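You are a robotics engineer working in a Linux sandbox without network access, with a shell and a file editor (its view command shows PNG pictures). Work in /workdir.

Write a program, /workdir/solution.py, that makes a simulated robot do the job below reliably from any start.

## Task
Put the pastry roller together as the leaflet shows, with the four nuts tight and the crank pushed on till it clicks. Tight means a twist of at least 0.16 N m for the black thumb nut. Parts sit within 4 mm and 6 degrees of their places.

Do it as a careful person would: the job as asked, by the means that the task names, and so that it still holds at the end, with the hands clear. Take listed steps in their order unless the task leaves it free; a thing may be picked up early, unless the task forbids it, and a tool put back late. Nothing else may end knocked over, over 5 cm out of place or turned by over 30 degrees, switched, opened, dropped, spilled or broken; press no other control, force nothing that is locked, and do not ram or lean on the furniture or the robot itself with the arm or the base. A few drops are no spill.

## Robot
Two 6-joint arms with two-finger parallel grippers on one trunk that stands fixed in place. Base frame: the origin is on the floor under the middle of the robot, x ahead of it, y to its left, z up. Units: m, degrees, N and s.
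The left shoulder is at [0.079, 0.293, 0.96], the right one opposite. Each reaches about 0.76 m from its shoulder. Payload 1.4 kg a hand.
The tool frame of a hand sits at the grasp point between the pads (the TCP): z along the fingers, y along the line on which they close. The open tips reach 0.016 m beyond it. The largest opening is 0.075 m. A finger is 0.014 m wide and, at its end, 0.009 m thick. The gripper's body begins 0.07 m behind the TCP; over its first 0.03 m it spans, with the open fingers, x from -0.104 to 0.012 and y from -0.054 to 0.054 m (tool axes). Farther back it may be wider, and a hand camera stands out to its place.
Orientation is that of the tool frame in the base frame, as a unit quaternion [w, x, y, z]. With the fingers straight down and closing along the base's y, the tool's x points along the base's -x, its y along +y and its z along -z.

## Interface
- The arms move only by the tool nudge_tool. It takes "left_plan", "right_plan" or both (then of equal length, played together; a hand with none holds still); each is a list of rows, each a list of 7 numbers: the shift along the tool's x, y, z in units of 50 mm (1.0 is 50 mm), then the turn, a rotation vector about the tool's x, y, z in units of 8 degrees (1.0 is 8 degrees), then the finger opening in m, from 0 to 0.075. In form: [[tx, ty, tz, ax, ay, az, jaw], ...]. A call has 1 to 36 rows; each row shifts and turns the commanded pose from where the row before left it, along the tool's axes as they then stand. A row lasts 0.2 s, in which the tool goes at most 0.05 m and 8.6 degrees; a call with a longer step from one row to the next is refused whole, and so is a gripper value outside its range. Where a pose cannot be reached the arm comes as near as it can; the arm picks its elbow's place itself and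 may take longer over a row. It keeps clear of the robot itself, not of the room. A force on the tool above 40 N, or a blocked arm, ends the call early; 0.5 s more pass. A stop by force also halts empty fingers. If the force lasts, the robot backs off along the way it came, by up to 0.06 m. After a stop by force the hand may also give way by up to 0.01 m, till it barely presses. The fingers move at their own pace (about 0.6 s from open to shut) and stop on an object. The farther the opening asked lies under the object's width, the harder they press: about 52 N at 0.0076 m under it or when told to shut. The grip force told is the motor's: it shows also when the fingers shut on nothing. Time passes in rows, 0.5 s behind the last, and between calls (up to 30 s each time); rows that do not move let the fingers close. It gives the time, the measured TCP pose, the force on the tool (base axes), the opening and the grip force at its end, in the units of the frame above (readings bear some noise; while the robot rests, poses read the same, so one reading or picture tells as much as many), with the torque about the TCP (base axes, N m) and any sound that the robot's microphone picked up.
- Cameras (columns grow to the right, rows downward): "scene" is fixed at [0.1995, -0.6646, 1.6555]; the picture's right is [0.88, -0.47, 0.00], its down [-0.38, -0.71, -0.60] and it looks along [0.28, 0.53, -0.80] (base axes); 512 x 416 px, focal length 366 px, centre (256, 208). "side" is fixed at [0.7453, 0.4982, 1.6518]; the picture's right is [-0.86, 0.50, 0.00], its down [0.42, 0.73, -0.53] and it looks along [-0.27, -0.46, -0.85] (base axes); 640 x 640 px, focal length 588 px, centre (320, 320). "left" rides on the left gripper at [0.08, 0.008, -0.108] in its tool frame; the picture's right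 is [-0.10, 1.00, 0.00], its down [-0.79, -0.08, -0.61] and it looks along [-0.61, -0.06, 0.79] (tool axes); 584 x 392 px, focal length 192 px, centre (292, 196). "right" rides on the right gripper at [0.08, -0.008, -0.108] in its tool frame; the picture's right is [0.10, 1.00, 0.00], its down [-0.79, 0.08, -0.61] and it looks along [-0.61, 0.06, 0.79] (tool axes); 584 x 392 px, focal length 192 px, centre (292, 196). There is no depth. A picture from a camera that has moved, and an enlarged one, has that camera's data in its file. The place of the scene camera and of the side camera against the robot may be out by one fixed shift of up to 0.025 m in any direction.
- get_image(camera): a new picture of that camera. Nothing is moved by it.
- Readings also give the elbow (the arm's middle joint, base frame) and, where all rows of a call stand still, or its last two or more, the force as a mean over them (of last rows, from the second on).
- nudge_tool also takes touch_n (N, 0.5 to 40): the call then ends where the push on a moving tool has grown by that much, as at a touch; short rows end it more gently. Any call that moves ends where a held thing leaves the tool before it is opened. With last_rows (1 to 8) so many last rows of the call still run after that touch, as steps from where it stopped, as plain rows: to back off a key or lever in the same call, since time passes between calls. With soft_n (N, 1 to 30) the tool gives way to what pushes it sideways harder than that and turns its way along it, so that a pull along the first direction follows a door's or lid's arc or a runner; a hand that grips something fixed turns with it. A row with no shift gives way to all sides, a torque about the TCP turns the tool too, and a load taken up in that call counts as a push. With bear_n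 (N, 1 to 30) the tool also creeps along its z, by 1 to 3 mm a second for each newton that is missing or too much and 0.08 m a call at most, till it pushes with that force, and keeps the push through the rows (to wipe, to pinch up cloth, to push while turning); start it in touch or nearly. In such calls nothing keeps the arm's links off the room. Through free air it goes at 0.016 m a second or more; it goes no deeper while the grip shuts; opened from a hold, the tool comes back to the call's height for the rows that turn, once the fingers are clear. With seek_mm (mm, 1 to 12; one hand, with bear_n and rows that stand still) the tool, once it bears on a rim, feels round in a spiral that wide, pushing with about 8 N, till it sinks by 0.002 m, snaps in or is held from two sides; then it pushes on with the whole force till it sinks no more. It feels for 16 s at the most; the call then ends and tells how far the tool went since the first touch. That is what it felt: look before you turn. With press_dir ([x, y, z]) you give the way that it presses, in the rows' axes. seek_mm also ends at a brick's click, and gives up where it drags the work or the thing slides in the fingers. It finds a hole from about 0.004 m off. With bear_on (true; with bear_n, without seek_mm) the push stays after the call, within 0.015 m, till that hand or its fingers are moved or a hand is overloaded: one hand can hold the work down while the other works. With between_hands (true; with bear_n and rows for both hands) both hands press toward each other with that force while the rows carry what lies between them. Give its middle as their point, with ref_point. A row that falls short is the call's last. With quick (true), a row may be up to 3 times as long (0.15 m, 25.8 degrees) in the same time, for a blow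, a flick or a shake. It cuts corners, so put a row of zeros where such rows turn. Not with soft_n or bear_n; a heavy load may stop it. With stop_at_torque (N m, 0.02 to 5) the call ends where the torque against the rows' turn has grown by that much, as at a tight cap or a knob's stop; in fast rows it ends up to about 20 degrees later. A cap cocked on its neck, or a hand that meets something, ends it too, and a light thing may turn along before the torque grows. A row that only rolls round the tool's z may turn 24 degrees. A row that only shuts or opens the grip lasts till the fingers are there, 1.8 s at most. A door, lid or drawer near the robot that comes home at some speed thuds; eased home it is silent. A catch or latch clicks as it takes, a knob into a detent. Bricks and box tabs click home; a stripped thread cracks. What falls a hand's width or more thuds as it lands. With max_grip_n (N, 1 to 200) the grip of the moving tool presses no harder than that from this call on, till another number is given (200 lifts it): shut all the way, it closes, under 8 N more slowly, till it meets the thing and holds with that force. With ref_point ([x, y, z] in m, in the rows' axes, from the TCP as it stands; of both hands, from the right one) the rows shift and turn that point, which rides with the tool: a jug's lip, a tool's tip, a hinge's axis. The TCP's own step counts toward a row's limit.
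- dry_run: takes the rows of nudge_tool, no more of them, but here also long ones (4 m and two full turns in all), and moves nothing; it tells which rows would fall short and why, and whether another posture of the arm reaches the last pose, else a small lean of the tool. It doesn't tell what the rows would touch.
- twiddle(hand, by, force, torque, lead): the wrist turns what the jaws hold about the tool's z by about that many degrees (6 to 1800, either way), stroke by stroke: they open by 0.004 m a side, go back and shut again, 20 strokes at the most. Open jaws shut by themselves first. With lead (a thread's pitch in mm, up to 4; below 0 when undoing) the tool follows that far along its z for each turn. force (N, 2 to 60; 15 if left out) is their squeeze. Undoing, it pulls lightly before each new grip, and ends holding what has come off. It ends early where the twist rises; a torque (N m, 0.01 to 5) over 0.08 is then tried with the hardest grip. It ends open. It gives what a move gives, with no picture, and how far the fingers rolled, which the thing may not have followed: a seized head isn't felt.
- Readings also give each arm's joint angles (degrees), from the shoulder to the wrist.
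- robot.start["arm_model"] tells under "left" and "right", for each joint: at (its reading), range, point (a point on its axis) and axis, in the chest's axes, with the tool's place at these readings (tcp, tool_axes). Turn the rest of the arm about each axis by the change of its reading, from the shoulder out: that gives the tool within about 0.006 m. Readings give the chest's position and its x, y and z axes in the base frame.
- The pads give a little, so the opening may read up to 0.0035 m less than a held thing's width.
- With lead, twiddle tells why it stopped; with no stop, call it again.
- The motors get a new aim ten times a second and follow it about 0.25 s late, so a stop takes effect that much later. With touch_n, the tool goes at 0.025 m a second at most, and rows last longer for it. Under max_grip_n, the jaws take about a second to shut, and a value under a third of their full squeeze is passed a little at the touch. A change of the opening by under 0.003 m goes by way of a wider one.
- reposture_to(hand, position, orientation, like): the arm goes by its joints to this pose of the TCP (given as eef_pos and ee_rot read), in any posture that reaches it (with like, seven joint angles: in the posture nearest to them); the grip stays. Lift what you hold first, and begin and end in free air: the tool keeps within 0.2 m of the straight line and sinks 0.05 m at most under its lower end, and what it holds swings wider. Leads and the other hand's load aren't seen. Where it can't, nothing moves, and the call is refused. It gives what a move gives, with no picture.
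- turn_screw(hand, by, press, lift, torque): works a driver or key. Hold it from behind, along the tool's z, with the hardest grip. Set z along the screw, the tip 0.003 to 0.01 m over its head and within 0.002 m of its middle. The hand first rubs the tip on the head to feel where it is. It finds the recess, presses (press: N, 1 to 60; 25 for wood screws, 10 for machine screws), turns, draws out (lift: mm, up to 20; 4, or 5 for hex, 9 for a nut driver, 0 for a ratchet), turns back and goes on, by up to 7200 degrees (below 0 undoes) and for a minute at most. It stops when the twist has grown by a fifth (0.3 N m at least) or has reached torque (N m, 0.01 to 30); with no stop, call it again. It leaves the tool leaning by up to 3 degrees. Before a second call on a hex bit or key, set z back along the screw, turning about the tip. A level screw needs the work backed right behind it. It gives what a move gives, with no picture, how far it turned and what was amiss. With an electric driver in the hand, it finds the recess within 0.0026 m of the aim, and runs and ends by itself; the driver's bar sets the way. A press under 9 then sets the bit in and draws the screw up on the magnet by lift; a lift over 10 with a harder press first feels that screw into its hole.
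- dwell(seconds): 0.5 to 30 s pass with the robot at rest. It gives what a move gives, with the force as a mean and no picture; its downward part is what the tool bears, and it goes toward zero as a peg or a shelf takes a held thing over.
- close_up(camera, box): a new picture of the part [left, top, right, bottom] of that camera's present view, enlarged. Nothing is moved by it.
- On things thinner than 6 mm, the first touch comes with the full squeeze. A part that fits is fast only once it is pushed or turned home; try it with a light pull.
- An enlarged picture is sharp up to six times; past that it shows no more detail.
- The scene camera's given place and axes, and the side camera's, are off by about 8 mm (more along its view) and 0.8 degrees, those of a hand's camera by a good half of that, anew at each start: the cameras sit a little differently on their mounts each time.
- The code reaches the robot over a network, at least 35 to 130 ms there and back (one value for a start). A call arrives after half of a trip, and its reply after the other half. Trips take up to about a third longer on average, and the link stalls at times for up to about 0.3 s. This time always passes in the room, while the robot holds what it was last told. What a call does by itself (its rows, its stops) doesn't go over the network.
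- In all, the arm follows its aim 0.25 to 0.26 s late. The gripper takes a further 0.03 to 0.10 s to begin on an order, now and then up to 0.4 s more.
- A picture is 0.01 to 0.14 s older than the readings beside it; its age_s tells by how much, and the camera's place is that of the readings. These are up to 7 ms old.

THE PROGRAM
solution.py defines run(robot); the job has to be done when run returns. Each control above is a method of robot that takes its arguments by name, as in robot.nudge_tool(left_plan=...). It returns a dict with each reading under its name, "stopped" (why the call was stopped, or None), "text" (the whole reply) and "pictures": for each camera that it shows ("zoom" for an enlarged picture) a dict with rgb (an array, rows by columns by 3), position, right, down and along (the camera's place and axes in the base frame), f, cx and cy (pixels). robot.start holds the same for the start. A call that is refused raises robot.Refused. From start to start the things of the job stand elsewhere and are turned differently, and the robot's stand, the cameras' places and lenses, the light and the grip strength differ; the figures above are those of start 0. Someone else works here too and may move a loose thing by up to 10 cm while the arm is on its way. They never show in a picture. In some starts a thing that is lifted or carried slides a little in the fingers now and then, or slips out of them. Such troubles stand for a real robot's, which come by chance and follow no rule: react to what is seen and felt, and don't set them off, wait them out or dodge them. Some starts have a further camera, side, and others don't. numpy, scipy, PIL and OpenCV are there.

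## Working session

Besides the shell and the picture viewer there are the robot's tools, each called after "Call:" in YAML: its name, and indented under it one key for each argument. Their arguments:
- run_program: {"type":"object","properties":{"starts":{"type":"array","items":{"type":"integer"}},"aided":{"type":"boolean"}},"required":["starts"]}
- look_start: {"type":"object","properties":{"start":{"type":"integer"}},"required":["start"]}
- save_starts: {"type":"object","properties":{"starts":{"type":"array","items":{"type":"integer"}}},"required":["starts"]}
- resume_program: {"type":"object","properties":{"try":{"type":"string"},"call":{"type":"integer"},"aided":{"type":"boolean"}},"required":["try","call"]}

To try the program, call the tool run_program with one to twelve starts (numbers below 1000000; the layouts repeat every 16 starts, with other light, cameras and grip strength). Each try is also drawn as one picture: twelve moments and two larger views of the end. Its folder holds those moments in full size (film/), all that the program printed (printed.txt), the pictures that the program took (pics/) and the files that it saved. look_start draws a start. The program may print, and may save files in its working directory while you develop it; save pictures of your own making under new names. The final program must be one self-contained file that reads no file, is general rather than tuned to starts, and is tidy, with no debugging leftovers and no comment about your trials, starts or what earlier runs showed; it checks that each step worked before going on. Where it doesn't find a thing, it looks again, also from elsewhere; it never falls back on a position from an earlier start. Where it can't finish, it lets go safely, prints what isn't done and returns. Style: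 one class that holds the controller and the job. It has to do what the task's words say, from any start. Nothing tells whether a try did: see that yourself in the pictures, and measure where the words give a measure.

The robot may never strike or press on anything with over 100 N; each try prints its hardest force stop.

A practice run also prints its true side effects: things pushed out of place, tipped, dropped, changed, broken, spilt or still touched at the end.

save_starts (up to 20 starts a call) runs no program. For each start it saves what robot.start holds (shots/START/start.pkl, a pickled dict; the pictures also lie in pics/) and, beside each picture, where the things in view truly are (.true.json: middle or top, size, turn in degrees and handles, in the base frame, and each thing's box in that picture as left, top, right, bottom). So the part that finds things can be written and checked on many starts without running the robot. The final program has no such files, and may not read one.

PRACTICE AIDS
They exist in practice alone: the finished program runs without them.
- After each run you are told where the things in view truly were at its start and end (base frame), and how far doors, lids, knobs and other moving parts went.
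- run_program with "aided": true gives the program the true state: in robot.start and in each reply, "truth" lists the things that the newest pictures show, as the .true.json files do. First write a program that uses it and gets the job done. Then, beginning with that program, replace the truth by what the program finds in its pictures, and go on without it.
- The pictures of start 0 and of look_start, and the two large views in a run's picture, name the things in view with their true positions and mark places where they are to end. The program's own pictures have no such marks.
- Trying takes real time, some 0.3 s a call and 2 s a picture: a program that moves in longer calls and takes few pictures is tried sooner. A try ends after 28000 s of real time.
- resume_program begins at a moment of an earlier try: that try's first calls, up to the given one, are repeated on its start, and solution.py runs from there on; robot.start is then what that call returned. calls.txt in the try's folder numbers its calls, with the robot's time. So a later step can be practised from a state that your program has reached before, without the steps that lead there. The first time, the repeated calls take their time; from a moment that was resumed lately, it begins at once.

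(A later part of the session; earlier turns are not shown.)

```bash
cd /workdir && cat src/d_ctl.py
```

```text
# ------------------------------------------------------------------------------- the workplace

TABLE = 0.74                                 # first guess; the base's own height corrects it
BENCH = (0.15, 0.78, -0.68, 0.70)            # where parts are looked for: x0, x1, y0, y1
CELL, MAP_CORNER, MAP_SIZE = 2 * MM, np.array([-0.2, -0.9]), (580, 900)
MARGINS = np.array([1.5, 5, 12, 24]) * MM    # the grades of clearance
TRUNK = shape(box((-200, -420, 0), (140, 420, 850), step=None),
              *[rod((60, y, 0), (60, y, 1000), 75, step=None) for y in (300, -300)])
# The robot itself keeps these balls around its hand (x, y, z, radius) off a box around its trunk.
GUARD_BALLS = np.array([(x, y * side, z, radius) for side in (1, -1) for x, y, z, radius in (
    (2, 56, -32, 41), (-15, 38, -87, 55), (-116, 63, -66, 30), (87, 6, -147, 42))]) * MM
GUARD_BOX = np.array([0.132, 0.42, 0.87])
KIT = {"cap": 2, "lower bearing": 2, "riser": 2, "pan": 1, "middle bearing": 2, "short roller": 2,
       "crank": 1, "nut": 4, "feed table": 1}    # both rollers look like the short one from afar
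LIKELY, FOUND, SURE = 0.3, 0.36, 0.55        # merits of a part that is found in pictures
HOVER = 0.045 * EZ                           # from where a lying part is approached
LIFT = shift(*np.outer(HOVER, [0, 1]))
DETOUR = 16                                  # the cost above which a regrasp is considered
STRAIN = 30                                  # the cost above which a far part is drawn nearer
STROKE, STROKE_STEP = 210, 3                 # the longest turn of a nut in one grip, and its steps
THREAD, NUT_GAP = 1.25 * MM, 44 * MM
TIGHT = 0.36                                 # N m as read; well over the 0.16 N m that are asked for
NO_BLOCKS = np.zeros((0, 12, 4))


class Setback(Exception):
    """A step did not work out; the thing, if one is named, has to be looked for anew."""

    def __init__(self, message, thing=None):
        super().__init__(message)
        self.thing = thing


def thing_at(kind, pose):
    """A thing in the workplace.

    Once it is built in, its seat is its pose in the base's frame; it is home when that is checked.
    """
    return Record(kind=kind, body=SHAPES[kind], pose=pose, seat=None, home=False, misses=0,
                  astray=False, missing=False)


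class Assembler:
    """The controller of both arms and the job that they do."""

    def __init__(self, robot):
        self.robot = robot
        count = len(ARM_ERRORS)
        self.state = np.r_[np.zeros(2 * count), 0.42, 0, TABLE, 0]
        self.doubt = np.diag(np.r_[ARM_ERRORS, ARM_ERRORS, 0.3, 0.3, 0.03, 90] ** 2)
        self.arms = [Record(name=name, slots=slice(k * count, (k + 1) * count), way=np.zeros(6),
                            jaw=0.075, load=None, grip=None, mount=None, white=np.ones(3))
                     for k, name in enumerate(SIDE)]
        self.base = thing_at("base", None)
        self.base.missing = True
        self.things = []
        self.far, self.level = 0.62, None
        self.read(robot.start)
        for arm in self.arms:
            arm.aim = arm.q

    # -------------------------------------------------------------------------------- the arms

    def read(self, reply):
        self.reply = reply
        for arm in self.arms:
            a, mirror = reply[arm.name + "_joint angles"], -SIDE[arm.name]
            arm.q = np.array([mirror * a[0], a[1], a[3], a[4], mirror * (a[5] - 90), mirror * a[6]])
            arm.gap = reply[arm.name + "_finger_gap"]

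    def pose(self, arm, q=None):
        return true_pose(arm.name, arm.q if q is None else q, self.state[arm.slots])

    def joints(self, arm, pose):
        return true_joints(arm.name, pose, self.state[arm.slots])

    def send(self, arm, aims, jaws=None, **options):
        """Plays one row for each of the aims; tells whether all of them ran."""
        jaws = np.broadcast_to(arm.jaw if jaws is None else jaws, len(aims))
        for first in range(0, len(aims), 36):
            part = aims[first:first + 36]
            poses = forward(arm.name, np.r_[[arm.aim], part])[0]
            rows = untwist(inv(poses[:-1]) @ poses[1:]) / np.repeat([0.05, 8], 3)
            rows = np.c_[rows, jaws[first:first + 36]]
            self.read(self.robot.nudge_tool(**{arm.name + "_plan": rows.tolist()}, **options))
            arm.aim, arm.jaw = part[-1], rows[-1, 6]
            if self.reply["stopped"] or "out of reach" in self.reply["text"]:
                arm.aim, arm.way = arm.q, np.zeros(6)
                return False
        return True

    def follow(self, arm, path, pace=0.035, free=True, rest=0, **options):
        """Moves along a path of joint angles at a pace (m a row), leading the joints' friction."""
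        path = np.array(path)
        tools = forward(arm.name, path)[0]
        length, angle = apart(tools[:-1], tools[1:])
        pace = np.broadcast_to(pace, len(path))[1:]
        clock = np.r_[0, np.cumsum(np.maximum(length / pace, angle / np.minimum(6.3, 400 * pace)))]
        ticks = np.linspace(0, clock[-1], int(np.ceil(clock[-1] + 1e-6)) + 1)[1:]
        if len(ticks) > 3:
            ticks = np.r_[ticks[:-1], clock[-1] - 0.3, clock[-1]]
        rows = np.stack([np.interp(ticks, clock, joint) for joint in path.T], 1)
        offset = arm.aim - path[0] - JOINT_FRICTION * arm.way
        aims, turning = [], path[0]
        for q in rows:
            moves = (q - turning) * arm.way > 0
            moves |= np.abs(q - turning) > 0.07
            arm.way = np.where(moves, np.sign(q - turning), arm.way)
            turning = np.where(moves, q, turning)
            aims.append(turning + offset + JOINT_FRICTION * arm.way)
        done = self.send(arm, np.array(aims + aims[-1:] * rest), **options)
        if done and free:
            arm.aim = arm.q + JOINT_FRICTION * arm.way
        return done

    def straight(self, arm, start, goal):
        distance, angle = apart(start, goal)
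        count = 2 + int(max(distance / 0.005, angle / 2))
        return self.joints(arm, between(start, goal, np.linspace(0, 1, count)))

    def glide(self, arm, goal, pace=0.015, start=None, **options):
        """Moves the tool along a straight line."""
        path = self.straight(arm, self.pose(arm) if start is None else start, goal)
        return self.follow(arm, np.clip(path, JOINT_LOW - 2, JOINT_HIGH + 2), pace, **options)

    def settle(self, arm, goal, within, way=np.zeros(3), tries=4):
        """Corrects the tool's pose in free air till the readings agree with the goal."""
        for _ in range(tries):
            if miss(self.pose(arm), goal, way) < within or not self.glide(arm, goal):
                break

    def set_jaws(self, arm, opening, **options):
        rows = 2 + int(abs(opening - arm.gap) / 0.03)
        return self.send(arm, np.tile(arm.aim, (rows, 1)), opening, **options)

    # ----------------------------------------------------------------------------- clear paths

    def standing(self, without=None):
        return [t for t in self.things
                if t is not without and not any(t is arm.load for arm in self.arms)]

    def relief(self, floor=0.025, without=None):
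        """Height maps of the workplace, one for each grade of clearance."""
        standing = self.standing(without)
        bodies = [(t.body, t.pose) for t in standing] + [(TRUNK, np.eye(4))]
        solids = [act(pose, corners) for body, pose in bodies for corners in body.solids]
        heights = np.zeros(MAP_SIZE, np.float32)
        for corners in sorted(solids, key=lambda c: c[:, 2].max()):
            cells = np.round((corners[:, 1::-1] - MAP_CORNER[::-1]) / CELL * 16).astype(np.int32)
            cv2.fillConvexPoly(heights, cv2.convexHull(cells), float(corners[:, 2].max()), shift=4)
        # Beyond the farthest part stand other things, the tall leaflet among them.
        self.far = max([self.far] + [act(t.pose, t.body.corners)[:, 0].max() for t in standing])
        beyond = MAP_CORNER[0] + CELL * np.arange(MAP_SIZE[0])[:, None] - self.far - 0.025
        heights = np.maximum(heights, self.table() + np.maximum(
            0.16 if self.level is None else floor, np.where(beyond > 0, 2.5 * beyond, -1)))
        discs = [cv2.getStructuringElement(cv2.MORPH_ELLIPSE, (2 * int(m / CELL) + 1,) * 2)
                 for m in MARGINS]
        return np.stack([cv2.dilate(heights.astype(np.float32), disc) + margin
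                         for disc, margin in zip(discs, MARGINS)], -1)

    def table(self):
        return self.state[-2]

    @staticmethod
    def sunk(relief, points):
        """How deep a cloud of points lies in each of the height maps."""
        cells = ((points[..., :2] - MAP_CORNER) / CELL + 0.5).astype(int)
        i, j = cells[..., 0].clip(0, MAP_SIZE[0] - 1), cells[..., 1].clip(0, MAP_SIZE[1] - 1)
        return (relief[i, j] - points[..., 2:]).max(-2)

    def shortfall(self, arm, relief, q, gap, load=None):
        """How much higher hand, forearm and load (points in the tool's frame) have to be for
        each grade of clearance."""
        read, elbow, wrist = forward(arm.name, q)
        forearm = wrist[..., None, :] + np.linspace(0, 0.8, 18)[:, None] * (elbow - wrist)[..., None, :]
        hand = act(self.pose(arm, q), hand_skin(gap) if load is None else np.r_[hand_skin(gap), load])
        rims = self.table() + 0.014 - hand[..., :len(PALM_SKIN), 2].min(-1, keepdims=True)
        beyond = np.abs(act(read, GUARD_BALLS[:, :3])) - GUARD_BOX
        overhang = (GUARD_BALLS[:, 3:] + MARGINS) ** 2 - (beyond[..., :2].clip(0) ** 2).sum(-1)[..., None]
        guard = np.where(overhang > 0, np.sqrt(np.abs(overhang)) - beyond[..., 2:], -1).max(-2)
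        return np.maximum(np.maximum(self.sunk(relief, hand), np.maximum(guard, rims)),
                          self.sunk(relief, forearm - 0.035 * EZ)[..., [2, 2, 3, 3]])

    def clearance(self, *arguments):
        """How many of the margins are kept; 0 is a collision."""
        return (self.shortfall(*arguments) < 0).sum(-1)

    def load_skin(self, arm):
        return None if arm.load is None else act(arm.grip, arm.load.body.skin)

    def route(self, arm, goal, relief):
        """The lowest clear path to the goal's joint angles, and the clearance along it."""
        gap, load = max(arm.gap, arm.jaw), self.load_skin(arm)
        ends, best = to_polar(np.array([arm.q, goal])), (-np.inf, None, None)
        reach = UPPER_ARM + FOREARM - 0.004
        for rise, pull in zip(*grid((-1, 0, 0.03, 0.06, 0.1, 0.15, 0.21), (0, 0.06))):
            vias = ends - [0, pull, 0, 0, 0, 0]
            vias[:, 2] = np.maximum(vias[:, 2], min(0.38, ends[:, 2].max() + rise))
            vias[:, 1] = np.clip(vias[:, 1], 0.14, np.sqrt(reach ** 2 - vias[:, 2] ** 2))
            corners = [ends[0], *(vias if rise >= 0 or pull else []), ends[1]]
            path = [ends[:1]]
            for a, b in zip(corners, corners[1:]):
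                count = 1 + int(norm((b - a) * [0.008, 1, 1, 0.004, 0.004, 0.002]) / 0.011)
                path.append(np.linspace(a, b, count + 1)[1:])
            limits = np.minimum(JOINT_LOW, arm.q), np.maximum(JOINT_HIGH, arm.q)
            path = np.clip(from_polar(np.concatenate(path)), *limits)
            grades = self.clearance(arm, relief, path, gap, load)
            places = origin(self.pose(arm, path))
            wanted = np.minimum(*(grades[k] + norm(places - places[k], axis=1) // 0.035
                                  for k in (0, -1))).clip(0, len(MARGINS))
            merit = -np.sum(np.maximum(0, wanted - grades) * np.where(grades, 1, 100))
            if merit > best[0]:
                best = merit, path, grades
            if merit == 0:
                break
        return best[1:] if best[0] > -100 else (None, None)

    def travel(self, arm, goal, relief=None):
        """Takes the arm to the goal's joint angles, the other one being out of the way."""
        for other in self.arms:
            if other is not arm and np.abs(other.q - self.rest_joints(other)).max() > 12:
                self.drive(other, self.rest_joints(other), self.relief())
        return self.drive(arm, goal, self.relief() if relief is None else relief)

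    def drive(self, arm, goal, relief):
        path, grades = self.route(arm, goal, relief)
        if path is None:
            return False
        return self.follow(arm, path, np.array([0.01, 0.01, 0.015, 0.025, 0.038])[grades], rest=1)

    @staticmethod
    def rest_joints(arm):
        return np.array([50 * SIDE[arm.name], -10, 112, 74, 0, 0])

    # -------------------------------------------------------------------------------- pictures

    def photo(self, arm, box=None):
        """A picture of the arm's camera, enlarged to the box if one is given."""
        reply = (self.robot.get_image(camera=arm.name) if box is None else
                 self.robot.close_up(camera=arm.name, box=[float(b) for b in box]))
        data = next(iter(reply["pictures"].values()))
        rgb = np.asarray(data["rgb"])
        picture = Record(arm=arm, q=arm.q, gap=arm.gap, rgb=rgb, f=data["f"], white=arm.white,
                         centre=np.array([data["cx"], data["cy"]]) - 0.5, colours=None,
                         smooth=cv2.GaussianBlur(rgb.astype(np.float32), (0, 0), 0.7))
        if arm.mount is None:
            camera = shift(*data["position"])
            camera[:3, :3] = np.c_[data["right"], data["down"], data["along"]]
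            arm.mount = twist(untwist(inv(forward(arm.name, arm.q)[0]) @ camera))
            arm.f, arm.size = picture.f, rgb.shape[1::-1]
        return self.register(picture)

    def register(self, picture):
        """Places a picture by the present calibration."""
        picture.tool = self.pose(picture.arm, picture.q)
        picture.pose = picture.tool @ picture.arm.mount
        picture.blocks = np.concatenate([planes_at(PALM, picture.tool)[:2]] + [
            planes_at(FINGER, picture.tool @ finger) for finger in finger_poses(picture.gap)]
            + [TRUNK.planes[:1]])
        return picture

    def photo_of(self, arm, points, border=0.02):
        """A picture enlarged to just show the points with a border around them."""
        size = np.array(arm.size)
        camera = Record(pose=self.pose(arm) @ arm.mount, f=arm.f, centre=size / 2)
        padded = points[:, None] + border * np.r_[AXES, -AXES]
        pixels = project(camera, padded.reshape(-1, 3)).clip(0, size)
        half = size / 2 * np.clip((np.ptp(pixels, axis=0) / size).max(), 1 / 6, 1)
        middle = np.clip((pixels.min(0) + pixels.max(0)) / 2, half, size - half)
        return self.photo(arm, np.r_[middle - half, middle + half] if half[0] < 0.48 * size[0] else None)

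    def viewpoints(self, arm, target, distance, relief):
        """Yields joint angles from which the camera looks down on the target, best first."""
        yaw, pitch, roll, farther = grid(np.arange(-120, 121, 15), np.arange(-40, 51, 7.5),
                                         (-30, -20, -10, 0, 10, 20, 30), (1, 1.2))
< truncated lines 276-285 >
...:
                yield q[k], cost[k]

    def look_at(self, arm, target, distance, unlike=()):
        """Brings the camera over the target, in a posture unlike the given ones."""
        relief = self.relief()
        views = self.viewpoints(arm, target, distance, relief)
        if len(unlike):
            views = sorted(views, key=lambda view: view[1] - min(
                min(50, norm((view[0] - q) * [1, 1, 1, 1, 1, 0.5])) for q in unlike))
        return any(self.travel(arm, q, relief) for (q, _), _ in zip(views, range(4)))

    # ----------------------------------------------------------------------------- calibration

    def calibrate_mount(self, arm):
        """Finds the camera's place on the hand from the fingers, and its colour cast."""
        picture = self.photo(arm, (146, 150, 438, 346))
        picture.blocks, fingers = NO_BLOCKS, fingers_shape(arm.gap)
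        doubt = spread(np.array([4, 4, 8]), 0.3, inv(arm.mount))
        starts = arm.mount[:3, :3] @ np.array(grid((-6, 0, 6), (-6, 0, 6), (-6, 6))) * MM
        best = max((fit(fingers, start, [picture], doubt, (3, 1.5, 0.7, 0.3), mean=picture.tool)
                    for start in picture.tool @ shift(*starts)), key=lambda found: found.score)
        if best.score > 0.5:
            arm.mount = inv(best.pose) @ picture.pose
        backs = np.stack(grid([7 * MM], (arm.gap / 2 + 6 * MM) * np.array([1, -1]),
                              np.linspace(-35, -15, 20) * MM), 1)
        grey = np.median(sample(picture.smooth, project(picture, act(best.pose, backs))[None])[0], 0)
        arm.white = (grey / grey.mean()).astype(np.float32)
        return best.score > 0.5

    def base_pose(self, state):
        return shift(*np.moveaxis(state[..., -4:-1], -1, 0)) @ turn(Z, state[..., -1])

    def sight_base(self, pictures, widths=(3, 1.5, 0.7, 0.4), starts=()):
        """Fits the base in pictures from one posture and updates the calibration with that.

        Gives the base's pose as the hand has to take it in this posture, or None.
        """
        arm, q = pictures[0].arm, pictures[0].q
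        tool, base = self.register(pictures[0]).tool, self.base_pose(self.state)
        for picture in pictures[1:]:
            self.register(picture)
        nudges = np.r_[ARM_ERRORS, ARM_ERRORS, MM, MM, MM, 1] * 0.01
        states = self.state + np.diag(nudges)
        seen = inv(base) @ tool @ inv(true_pose(arm.name, q, states[:, arm.slots]))
        slopes = untwist(seen @ self.base_pose(states)).T / nudges
        wobble = slopes[:, arm.slots][:, -6:]
        self.doubt[-4:, -4:] += np.diag([0.2 * MM, 0.2 * MM, 0, 0.05]) ** 2
        doubt = slopes @ self.doubt @ slopes.T + wobble @ spread(0.8, 0.15) @ wobble.T
        built = [t for t in self.things if t.home and t.kind in BLOCKS]
        body = combined([(self.base.body, np.eye(4))] + [(t.body, t.seat) for t in built])
        found = max((fit(body, start, pictures, doubt, widths, self.blocks(self.base, *built), base)
                     for start in (starts if len(starts) else [base])), key=lambda f: f.score)
        if found.score < 0.3 or found.share < 0.08:
            return None
        gain = self.doubt @ slopes.T @ inv(doubt)
        left = inv(inv(doubt) + found.information) + spread(0.2, 0.03)
        self.state = self.state + gain @ untwist(inv(base) @ found.pose)
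        self.doubt = self.doubt - gain @ (doubt - left) @ gain.T
        self.base.pose = self.base_pose(self.state)
        for thing in self.things:
            if thing.home:
                thing.pose = self.base.pose @ thing.seat
        return self.pose(arm, q) @ inv(tool) @ found.pose

    def find_base(self, arm):
        """Searches for the base from several places; gives the picture that shows it."""
        body, rest = self.base.body, shift(z=self.table())
        known = [] if self.base.pose is None else [origin(self.base.pose)[:2]]
        for x, y in known + [(0.42, y * SIDE[arm.name]) for y in (0.12, -0.1, 0.35)]:
            self.look_at(arm, (x, y, self.table()), 0.42)
            for glimpse in sweep(body, rest, self.photo(arm), BENCH, 1):
                if norm(origin(glimpse)[:2] - (x, y)) > 0.04:
                    self.look_at(arm, origin(glimpse), 0.42)
                picture = self.photo_of(arm, act(glimpse, body.corners), 0.05)
                starts = sweep(body, rest, picture, around(glimpse, 0.1), 1)
                if starts and self.base.missing:
                    self.state[-4:-2], self.state[-1] = origin(starts[0])[:2], heading(starts[0])
                    self.doubt[-4:, -4:] += np.diag([0.05, 0.05, 0, 20]) ** 2
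                if starts and self.sight_base([picture], (10, 7, 4, 2, 1), starts) is not None:
                    self.base.missing = False
                    return picture
        raise Setback("the base was not found", self.base)

    def calibrate(self):
        """Has each arm look at the base in several postures."""
        prior, pictures = self.doubt.copy(), []
        for arm in self.arms[::-1]:
            self.set_jaws(arm, 0.075)
            self.photo(arm)
            self.look_at(arm, (0.42, 0.12 * SIDE[arm.name], self.table()), 0.42)
            self.calibrate_mount(arm)
            own = [self.find_base(arm)]
            for _ in range(4):
                middle = origin(self.base.pose) + 0.04 * EZ
                self.look_at(arm, middle, 0.34, [picture.q for picture in own])
                own.append(self.photo_of(arm, act(self.base.pose, self.base.body.corners)))
                self.sight_base(own[-1:], (10, 6, 3, 1.5, 0.7))
            pictures += own
        self.doubt = prior
        for picture in pictures:
            self.sight_base([picture])
        self.things.append(self.base)

    # ----------------------------------------------------------------------- finding the parts

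    def blocks(self, thing, *excepted):
        """The solids of the other things that may hide this one."""
        others = [(arm.load, self.pose(arm) @ arm.grip) for arm in self.arms if arm.load is not None]
        others += [(t, t.pose) for t in self.standing() if t.kind not in ("tray", "cradle")]
        return np.concatenate([NO_BLOCKS] + [
            planes_at(t.body, pose) for t, pose in others if norm(origin(pose - thing.pose)) < 0.25
            and not any(t is other for other in (thing, *excepted))])

    def judge(self, thing, pictures, doubt):
        """Rates a supposed part by all the pictures, and takes its pose from the clearest one."""
        total, weights, clearest, start = 0.0, 0.0, 0.0, thing.pose
        for picture in pictures:
            if in_view(picture, act(start, thing.body.corners)).mean() < 0.45:
                continue
            blocks = self.blocks(thing)
            found = fit(thing.body, start, [picture], spread(*doubt, start), (4, 2.5, 1.5, 0.8), blocks)
            merit = found.score * (0.5 + 0.5 * colour_match(thing.body, found.pose, picture, blocks))
            total, weights = total + merit * found.share ** 2, weights + found.share ** 2
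            clearness = merit * found.share * picture.f / norm(origin(picture.pose - start)) ** 0.5
            if clearness > clearest:
                thing.pose, clearest = found.pose, clearness
        thing.merit = total / (weights + 0.25)
        return thing

    @staticmethod
    def overlaps(thing, others):
        body = thing.body
        core = act(thing.pose, 0.75 * body.skin + 0.25 * body.skin.mean(0))
        width = np.ptp(body.corners, axis=0)[:2].min()
        return any(norm(origin(other.pose - thing.pose)) < 0.8 * width if other.kind == thing.kind else
                   (planes_at(other.body, other.pose) @ np.c_[core, np.ones(len(core))].T
                    < 2 * MM).all(1).any(0).mean() > 0.15 for other in others)

    def search(self, kind, count, pictures, area=BENCH, astray=False):
        """The likeliest parts of a kind that the pictures show besides the known things.

        Parts that have gone astray may lie on any side, and aslant on top of something.
        """
        body, tried, chosen = SHAPES[kind], [], []
        doubt = np.array([(7, 7, 7), (6, 6, 6)] if astray else [(7, 7, 2.5), (1, 1, 5)])
        for rest, _ in rests(kind)[:None if astray else 1]:
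            for picture in pictures:
                for start in sweep(body, shift(z=self.table() + 2 * MM) @ rest, picture, area, count + 1):
                    found = fit(body, start, [picture], spread(*doubt, start), (4, 2.5, 1.5, 0.8))
                    thing = thing_at(kind, found.pose)
                    if found.score < 0.42 or self.overlaps(thing, self.things + [
                            t for t in chosen if t.merit > SURE and not astray]):
                        continue
                    tried.append(self.judge(thing, pictures, doubt))
                    chosen = []
                    for thing in sorted(tried, key=lambda t: -t.merit):
                        if thing.merit > LIKELY and not self.overlaps(thing, chosen):
                            chosen.append(thing)
                if sum(thing.merit > SURE for thing in chosen) >= count:
                    break
        return chosen[:count]

    def find_trays(self, pictures):
        """Finds the trays as grey rectangles on the table."""
        step, yaws, scores = 5 * MM, np.arange(-90, 90, 3), []
        xs, ys = (np.arange(0, size * CELL, step) + corner for size, corner in zip(MAP_SIZE, MAP_CORNER))
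        points = np.stack(grid(xs, ys, [self.table() + TRAY_RIM * MM]), 1)
        grey = sum(in_view(picture, points).reshape(len(xs), -1) * (sample(
            colour_maps(picture)[TIN], project(picture, points).reshape(len(xs), -1, 2)) - 0.5)
            for picture in pictures).clip(-0.5, 0.5)
        around_middle = np.stack(grid(*[np.arange(-50, 51) * step] * 2, [0]), 1)
        for yaw in yaws:
            beyond = (np.abs(act(turn(Z, -yaw), around_middle)) - TRAY * MM)[:, :2].max(1)
            rim = np.where(np.abs(beyond) < 0.025, -np.sign(beyond), 0).reshape(101, 101)
            scores.append(cv2.filter2D(grey, -1, rim / np.abs(rim).sum()))
        scores = np.array(scores) * ((xs > BENCH[0]) & (xs < BENCH[1]))[:, None]
        for _ in range(2):
            k, i, j = np.unravel_index(scores.argmax(), scores.shape)
            if scores[k, i, j] > 0.25:
                tray = thing_at("tray", shift(xs[i], ys[j], self.table()) @ turn(Z, yaws[k]))
                tray.pose = fit(tray.body, tray.pose, pictures, spread(np.array([5, 5, 0.01]), np.array(
                    [0.01, 0.01, 2])), (5, 3.5, 2.5), self.blocks(tray)).pose
                self.things.append(tray)
            scores[:, np.hypot(xs[:, None] - xs[i], ys - ys[j]) < 0.3] = 0

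    def loose(self, *kinds):
        return [t for t in self.things if t.kind in kinds and t.seat is None]

    def nearer_arm(self, point):
        return self.arms[int(point[1] < 0)]

    def name_roller(self, roller):
        """Tells from a close look which way round a roller lies, and how long its shaft is."""
        arm = self.nearer_arm(origin(roller.pose))
        self.look_at(arm, origin(roller.pose), 0.27)
        picture = self.photo_of(arm, act(roller.pose, roller.body.corners), 0.03)
        roller.pose = max((locate(roller.body, pose, picture, spread(np.array([7, 5, 3]), 2), NO_BLOCKS)
                           for pose in roller.pose @ turn(Z, [0, 180])), key=lambda f: f.merit).pose
        stub = shape(rod((85, 0, 0), (100, 0, 0), 6, ends=(False, True), step=1))
        roller.stub = fit(stub, roller.pose, [picture], spread(0.7, 0.3), (1.2, 0.7)).score

    def overview(self, offset=0.0):
        """Pictures that cover the whole bench."""
        pictures = []
        for x, y in ((0.29, 0.2), (0.29, 0.47), (0.46, 0.47), (0.63, 0.47), (0.63, 0.2), (0.46, 0.2),
                     (0.29, -0.07), (0.29, -0.33), (0.46, -0.33), (0.63, -0.33), (0.63, -0.07), (0.46, -0.07)):
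            arm = self.nearer_arm((x, y))
            if self.look_at(arm, (x, y + origin(self.base.pose)[1] + offset, self.table()), 0.4):
                pictures.append(self.photo(arm, (146, 0, 438, 196)))
        return pictures

    def survey(self):
        """Finds the parts and the trays, and marks the level ground between them."""
        pictures = []
        for offset in (0, 0.09, -0.09):
            pictures = self.overview(offset) + pictures
            for kind, count in KIT.items():
                if len(self.loose(kind)) < count:
                    self.things += self.search(kind, count - len(self.loose(kind)), pictures)
            if len(self.loose(*KIT)) == sum(KIT.values()):
                break
        else:
            raise Setback("some of the parts were not found")
        self.find_trays(pictures)
        for thing in self.loose(*KIT):
            thing.pose = shift(z=-self.footing(thing)) @ thing.pose
        self.far, level = 0.0, np.zeros(MAP_SIZE, np.uint8)
        bounds = self.loose("base", "tray") if len(self.loose("tray")) == 2 else self.things
        corners = np.concatenate([act(t.pose, t.body.corners) for t in bounds])[:, 1::-1]
        cells = np.round((corners - MAP_CORNER[::-1]) / CELL).astype(np.int32)
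        self.level = cv2.fillConvexPoly(level, cv2.convexHull(cells), 1) > 0
        rollers = self.loose("short roller")
        for roller in rollers:
            self.name_roller(roller)
            self.things.append(thing_at("cradle", roller.pose))
        longer = max(rollers, key=lambda roller: roller.stub)
        longer.kind, longer.body = "long roller", SHAPES["long roller"]

    def refind(self, thing, guesses=()):
        """Looks for a part that was moved or dropped: at some guesses, around its last place, and
        then everywhere."""
        self.things = [t for t in self.things if t is not thing]
        spot, pictures = np.r_[origin(thing.pose)[:2], self.table() + 0.03], []
        arm = self.nearer_arm(spot)
        for _ in range(3):
            if self.look_at(arm, spot, 0.33, [picture.q for picture in pictures]):
                pictures.append(self.photo_of(arm, spot[None], 0.14))
        found = [self.judge(thing_at(thing.kind, pose), pictures, (6, 5))
                 for pose in (thing.pose, *guesses)]
        found = [t for t in found if t.merit > FOUND and not self.overlaps(t, self.things)]
        found += self.search(thing.kind, 1, pictures, around(thing.pose, 0.2), astray=True)
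        for offset in (0, 0.09):
            if all(t.merit < FOUND + 0.1 for t in found):
                pictures += self.overview(offset)
                found += self.search(thing.kind, 1, pictures, astray=True)
        self.things.append(thing)
        if found:
            best = max(found, key=lambda t: t.merit)
            thing.pose = fit(thing.body, best.pose, pictures, spread(8, 6), (4, 2.5, 1.5),
                             self.blocks(best, thing)).pose
            thing.missing, thing.astray = False, True
```

```bash
cd /workdir && cat src/f_act.py
```

```text
    # ---------------------------------------------------------------------- picking and placing

    def footing(self, thing):
        """How far a thing's lowest point is believed to be above the ground."""
        foot = act(thing.pose, thing.body.corners)[:, 2].min() - 2 * MM * ("roller" in thing.kind)
        return foot - self.ground(*thing.pose[:2, 3:])[0]

    def sight(self, thing, picture):
        """Measures a loose thing anew; tells whether the picture shows it there."""
        pose, middle, blocks = thing.pose, thing.body.skin.mean(0), self.blocks(thing)
        if thing.astray:
            found = locate(thing.body, pose, picture, spread(5, 5, pose, middle), blocks)
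        else:
            pose = shift(z=-self.footing(thing)) @ pose
            found = locate(thing.body, pose, picture, spread(
                np.array([5, 5, 2]), np.array([1.5, 1.5, 3]), pose, middle), blocks)
        if found.merit > FOUND and found.share > 0.25:
            thing.pose = found.pose
        if found.share > 0.6:
            thing.missing = thing.pose is not found.pose
        return thing.pose is found.pose

    def sight_around(self, thing, picture):
        """Measures the loose things next to a thing in the same picture."""
        for other in self.loose(*KIT, "long roller", "tray"):
            nearest = norm(act(other.pose, other.body.skin) - origin(thing.pose), axis=1).min()
            if other is thing or nearest > 0.08:
                continue
            if other.kind != "tray":
                self.sight(other, picture)
                continue
            other.pose[2, 3] = self.table() + np.clip(self.footing(thing), -3 * MM, 3 * MM)
            doubt = spread(np.array([4, 4, 0.01]), np.array([0.01, 0.01, 0.7]), other.pose)
            found = fit(other.body, other.pose, [picture], doubt, (4, 2.5, 1.5, 0.8), self.blocks(other))
            if found.score > 0.5:
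                other.pose = found.pose

    def holding(self, arm):
        return arm.load is not None and arm.gap > arm.width - min(4 * MM, arm.width / 2)

    def inspect(self, arm, slide=1.0):
        """Measures how the load sits in the hand."""
        load = arm.load
        load.pose = self.pose(arm) @ arm.grip
        picture = self.photo_of(arm, act(load.pose, load.body.corners), 0.012)
        for slide in (slide, 2.5) if self.holding(arm) else ():
            doubt = spread(np.array([4 * slide, 0.8, 4 * slide]), np.array([1.5, 6 * slide, 1.5]),
                           arm.grip, act(inv(arm.grip), [PAD * EZ])[0])
            found = locate(load.body, load.pose, picture, doubt, NO_BLOCKS)
            if found.merit > (FOUND if slide > 2 else SURE):
                arm.grip, load.pose = inv(picture.tool) @ found.pose, found.pose
                return
        raise Setback(f"the {load.kind} does not sit in the hand as it should")

    def go(self, arm, tool):
        if not self.travel(arm, self.joints(arm, tool)):
            raise Setback("the arm did not get to where it had to go")

    @staticmethod
    def is_far(thing):
        return min(norm((origin(thing.pose) - shoulder)[:2]) for shoulder in SHOULDER.values()) > 0.6

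    def approach(self, things, places):
        """Hovers over one of the things; gives a grasp that suits what the camera sees there."""
        plan = self.plan_fetch(things, places)
        for _ in range(4):
            if plan.cost > STRAIN and self.is_far(things[0]):
                self.drag(things[0])
                plan = self.plan_fetch(things, places)
            if np.isinf(plan.cost):
                break
            arm, thing, hover = plan.arm, plan.thing, plan.tool
            self.set_jaws(arm, plan.gap)
            self.go(arm, shift(*HOVER) @ hover)
            picture = self.photo_of(arm, act(thing.pose, thing.body.corners), 0.05)
            if not self.sight(thing, picture):
                raise Setback(f"the {thing.kind} is not where it was", thing)
            self.sight_around(thing, picture)
            plan = self.plan_pick(arm, thing, plan.places, self.relief(floor=-1), hover)
            if np.isinf(plan.cost):
                plan = self.plan_fetch([thing], places)
            elif np.all(np.array(apart(hover, plan.tool)) < (0.02, 17)):
                return plan
        raise Setback(f"no grasp for the {things[0].kind} is within reach")

    def pick(self, plan):
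        arm, goal = plan.arm, plan.tool
        if abs(plan.gap - arm.jaw) > 3 * MM:
            self.set_jaws(arm, plan.gap)
        self.glide(arm, shift(*HOVER * 0.7) @ goal)
        self.glide(arm, goal, 0.012)
        if miss(self.pose(arm), goal) < 6 * MM:
            self.settle(arm, goal, 1.6 * MM, tries=1)
            self.set_jaws(arm, 0)
        if not -4 * MM < arm.gap - plan.width < 1.2 * MM:
            self.set_jaws(arm, plan.gap)
            self.glide(arm, shift(*HOVER) @ goal)
            plan.thing.misses += 1
            raise Setback(f"the fingers did not close on the {plan.thing.kind}", plan.thing)
        arm.load, arm.grip, arm.width = plan.thing, plan.grip, plan.width
        self.glide(arm, shift(*HOVER) @ goal)
        self.inspect(arm)

    def release(self, arm, way_out):
        self.set_jaws(arm, min(0.075, arm.gap + 10 * MM))
        arm.load.pose, arm.load = self.pose(arm) @ arm.grip, None
        self.glide(arm, shift(*way_out) @ self.pose(arm))

    def set_down(self, arm, places):
        """Puts the load on a free spot, from where it is best taken to the places."""
        thing = arm.load
        thing.pose = self.pose(arm) @ arm.grip
        pose = self.plan_place(arm, self.stands(thing, places, self.relief(floor=-1)))
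        if pose is None:
            raise Setback(f"there is no room to put the {thing.kind} down")
        self.go(arm, shift(*HOVER) @ pose @ inv(arm.grip))
        self.glide(arm, pose @ inv(arm.grip), 0.012, free=False)
        self.release(arm, HOVER)
        thing.pose, thing.astray = pose, False
        if not self.sight(thing, self.photo_of(arm, act(pose, thing.body.corners), 0.03)):
            thing.missing = True

    def fetch(self, seat):
        """Takes a part for the seat, by way of a stand if need be; gives the arm that holds it."""
        things = self.loose(seat.kind)
        for _ in range(4):
            things = [thing for thing in things if not thing.missing] or things
            if things[0].missing:
                self.refind(things[0])
            plan = self.approach(things, self.places_of(seat))
            self.pick(plan)
            arm, things = plan.arm, [plan.thing]
            if self.plan_place(arm, self.places_of(seat)) is not None:
                return arm
            self.set_down(arm, self.places_of(seat))
        raise Setback(f"the {seat.kind} cannot be brought to its place")

    # -------------------------------------------------------------------------------- building

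    def view_machine(self, arm):
        """Measures the load and the base; gives a picture, and the base's pose as the hand has to
        take it in this posture."""
        if arm.load is not None:
            self.inspect(arm, 0.5)
        picture = self.photo_of(arm, act(self.base.pose, self.base.body.corners), 0.005)
        base = self.sight_base([picture])
        if base is None:
            raise Setback("the base is not where it was", self.base)
        return self.register(picture), base

    def align(self, arm, local, within, way):
        """Brings the load to a pose in the base's frame; gives the base's pose for this posture."""
        for _ in range(4):
            _, base = self.view_machine(arm)
            goal, way_now = base @ local @ inv(arm.grip), base[:3, :3] @ way
            if miss(self.pose(arm), goal, way_now) < 1.3 * within:
                break
            self.settle(arm, goal, within, way_now)
        return base

    def hover_over(self, arm, seat):
        """Takes the load to the start of its way in; gives its pose there and the one in which to
        let go, both in the base's frame."""
        local = inv(self.base.pose) @ self.plan_place(arm, self.places_of(seat))
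        above = shift(*seat.way_in - origin(local - seat.pose)) @ local
        self.go(arm, self.base.pose @ shift(z=0.008) @ above @ inv(arm.grip))
        return above, local

    def fingertips(self, thing, point, moves=LIFT):
        """The arm and the pose with which shut fingers best touch a thing at a point."""
        yaw, pitch, roll = grid(np.arange(-180, 180, 15), np.arange(-45, 46, 7.5), np.arange(-48, 49, 8))
        tools = shift(*point) @ hanging(yaw, pitch, roll) @ shift(z=-17 * MM)
        relief, plans = self.relief(-1, thing), []
        for arm in self.arms:
            effort = np.abs(self.joints(arm, tools) - arm.q).max(1) / 20 + np.abs(roll) / 10
            plans.append((self.rate(arm, tools[None], 0, self.table(), effort, relief, moves), arm))
        best, arm = min(plans, key=lambda plan: plan[0].costs[0])
        if np.isinf(best.costs[0]):
            raise Setback(f"the {thing.kind} is out of reach")
        self.set_jaws(arm, 0)
        return arm, tools[best.columns[0]]

    def press(self, thing, local):
        """Pushes down on a part with shut fingers, as far as a point in the base's frame."""
        arm, tool = self.fingertips(thing, act(self.base.pose, [local])[0])
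        above, below = shift(z=np.array([0.04, -0.012])) @ inv(self.base.pose) @ tool
        self.go(arm, self.base.pose @ above)
        _, base = self.view_machine(arm)
        self.settle(arm, base @ above, 1.5 * MM, EZ)
        self.glide(arm, base @ below, 0.01, free=False, rest=1)
        self.glide(arm, base @ above, start=base @ below)
        self.set_jaws(arm, 0.05)

    def drag(self, thing):
        """Draws a part that lies too far for a grasp nearer, with shut fingers on top of it."""
        points = act(thing.pose, thing.body.skin)
        top = points[points[:, 2] > points[:, 2].max() - 1.5 * MM]
        spot = act(inv(thing.pose), [top[norm(top - top.mean(0), axis=1).argmin()]])
        arm, tool = self.fingertips(thing, act(thing.pose, spot)[0])
        self.go(arm, shift(*HOVER) @ tool)
        before = act(thing.pose, spot)[0]
        self.sight(thing, self.photo_of(arm, points, 0.05))
        tool = shift(*act(thing.pose, spot)[0] - before) @ tool
        pull = shift(*0.07 * unit((SHOULDER[arm.name] - origin(tool)) * [1, 1, 0]))
        self.glide(arm, shift(z=0.015) @ tool)
        self.settle(arm, shift(z=0.01) @ tool, 2 * MM, tries=2)
        tools = shift(z=np.array([0.01, -0.006, -0.006, 0.04])) @ [tool, tool, pull @ tool, pull @ tool]
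        self.follow(arm, np.concatenate([self.straight(arm, *leg) for leg in zip(tools, tools[1:])]), 0.008)
        self.set_jaws(arm, 0.05)
        thing.pose = pull @ thing.pose
        self.refind(thing)

    def onlooker(self, point):
        """An arm whose camera has a point of the machine in view."""
        arm = min(self.arms, key=lambda arm: norm(origin(self.pose(arm)) - point))
        if norm(origin(self.pose(arm)) - point) > 0.18:
            arm = self.nearer_arm(point)
            self.look_at(arm, point, 0.28)
        return arm

    def seating(self, thing, seat):
        """Finds a part on the base, at its seat or stuck above it; gives its offset from there."""
        picture, base = self.view_machine(self.onlooker(origin(self.base.pose @ seat.pose)))
        pose, fits = base @ seat.pose, []
        for height in np.arange(0, seat.rise + 3 * MM, 6 * MM):
            fits.append(locate(thing.body, shift(z=height) @ pose, picture, spread(1.5, 1.5),
                               self.blocks(thing)))
        best = max(fits, key=lambda found: found.merit + 0.12 * (found is fits[0]))
        if best.merit < FOUND:
            raise Setback(f"the {thing.kind} is not on the base", thing)
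        thing.pose = self.base.pose @ inv(base) @ best.pose
        return untwist(inv(pose) @ best.pose)

    def insert(self, arm, seat):
        """Lowers the load to its seat and lets go; if it lands on an edge, again with a wobble."""
        thing = arm.load
        above, local = self.hover_over(arm, seat)
        if "roller" in seat.kind:
            above = shift(z=0.026) @ local
        depth = min(0.026 - 0.004 * (seat.kind in BLOCKS), origin(above - local)[Z])
        for wobble in np.array([0, 2, 3, 4, 5]) * MM:
            base = self.align(arm, above, (1.7 if seat.kind in FRAMES else 1) * MM, seat.way_in)
            tools = base @ spiral(wobble, depth, 40) @ above @ inv(arm.grip)
            self.follow(arm, np.r_[[arm.q], self.joints(arm, tools[3:])], 0.003 if wobble else 0.006,
                        free=False)
            if origin(self.pose(arm) - tools[-1])[Z] < 5 * MM:
                break
            self.glide(arm, tools[0], start=tools[-1])
        else:
            raise Setback(f"the {seat.kind} does not go in")
        self.glide(arm, base @ local @ inv(arm.grip), 0.012, start=tools[-1], free=False)
        self.release(arm, seat.way_in - origin(local - seat.pose))
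        return thing

    def confirm(self, thing, seat):
        """Makes sure that a part sits at its place; a block that sticks is pressed home."""
        for _ in range(4):
            offset = self.seating(thing, seat)
            if seat.kind not in BLOCKS or offset[Z] < 3.5 * MM:
                break
            self.press(thing, origin(seat.pose) + thing.body.corners[:, Z].max() * EZ)
        if norm(offset[:3]) > 3.8 * MM or norm(offset[4:]) > 5:
            raise Setback(f"the {thing.kind} does not sit at its place", thing)
```

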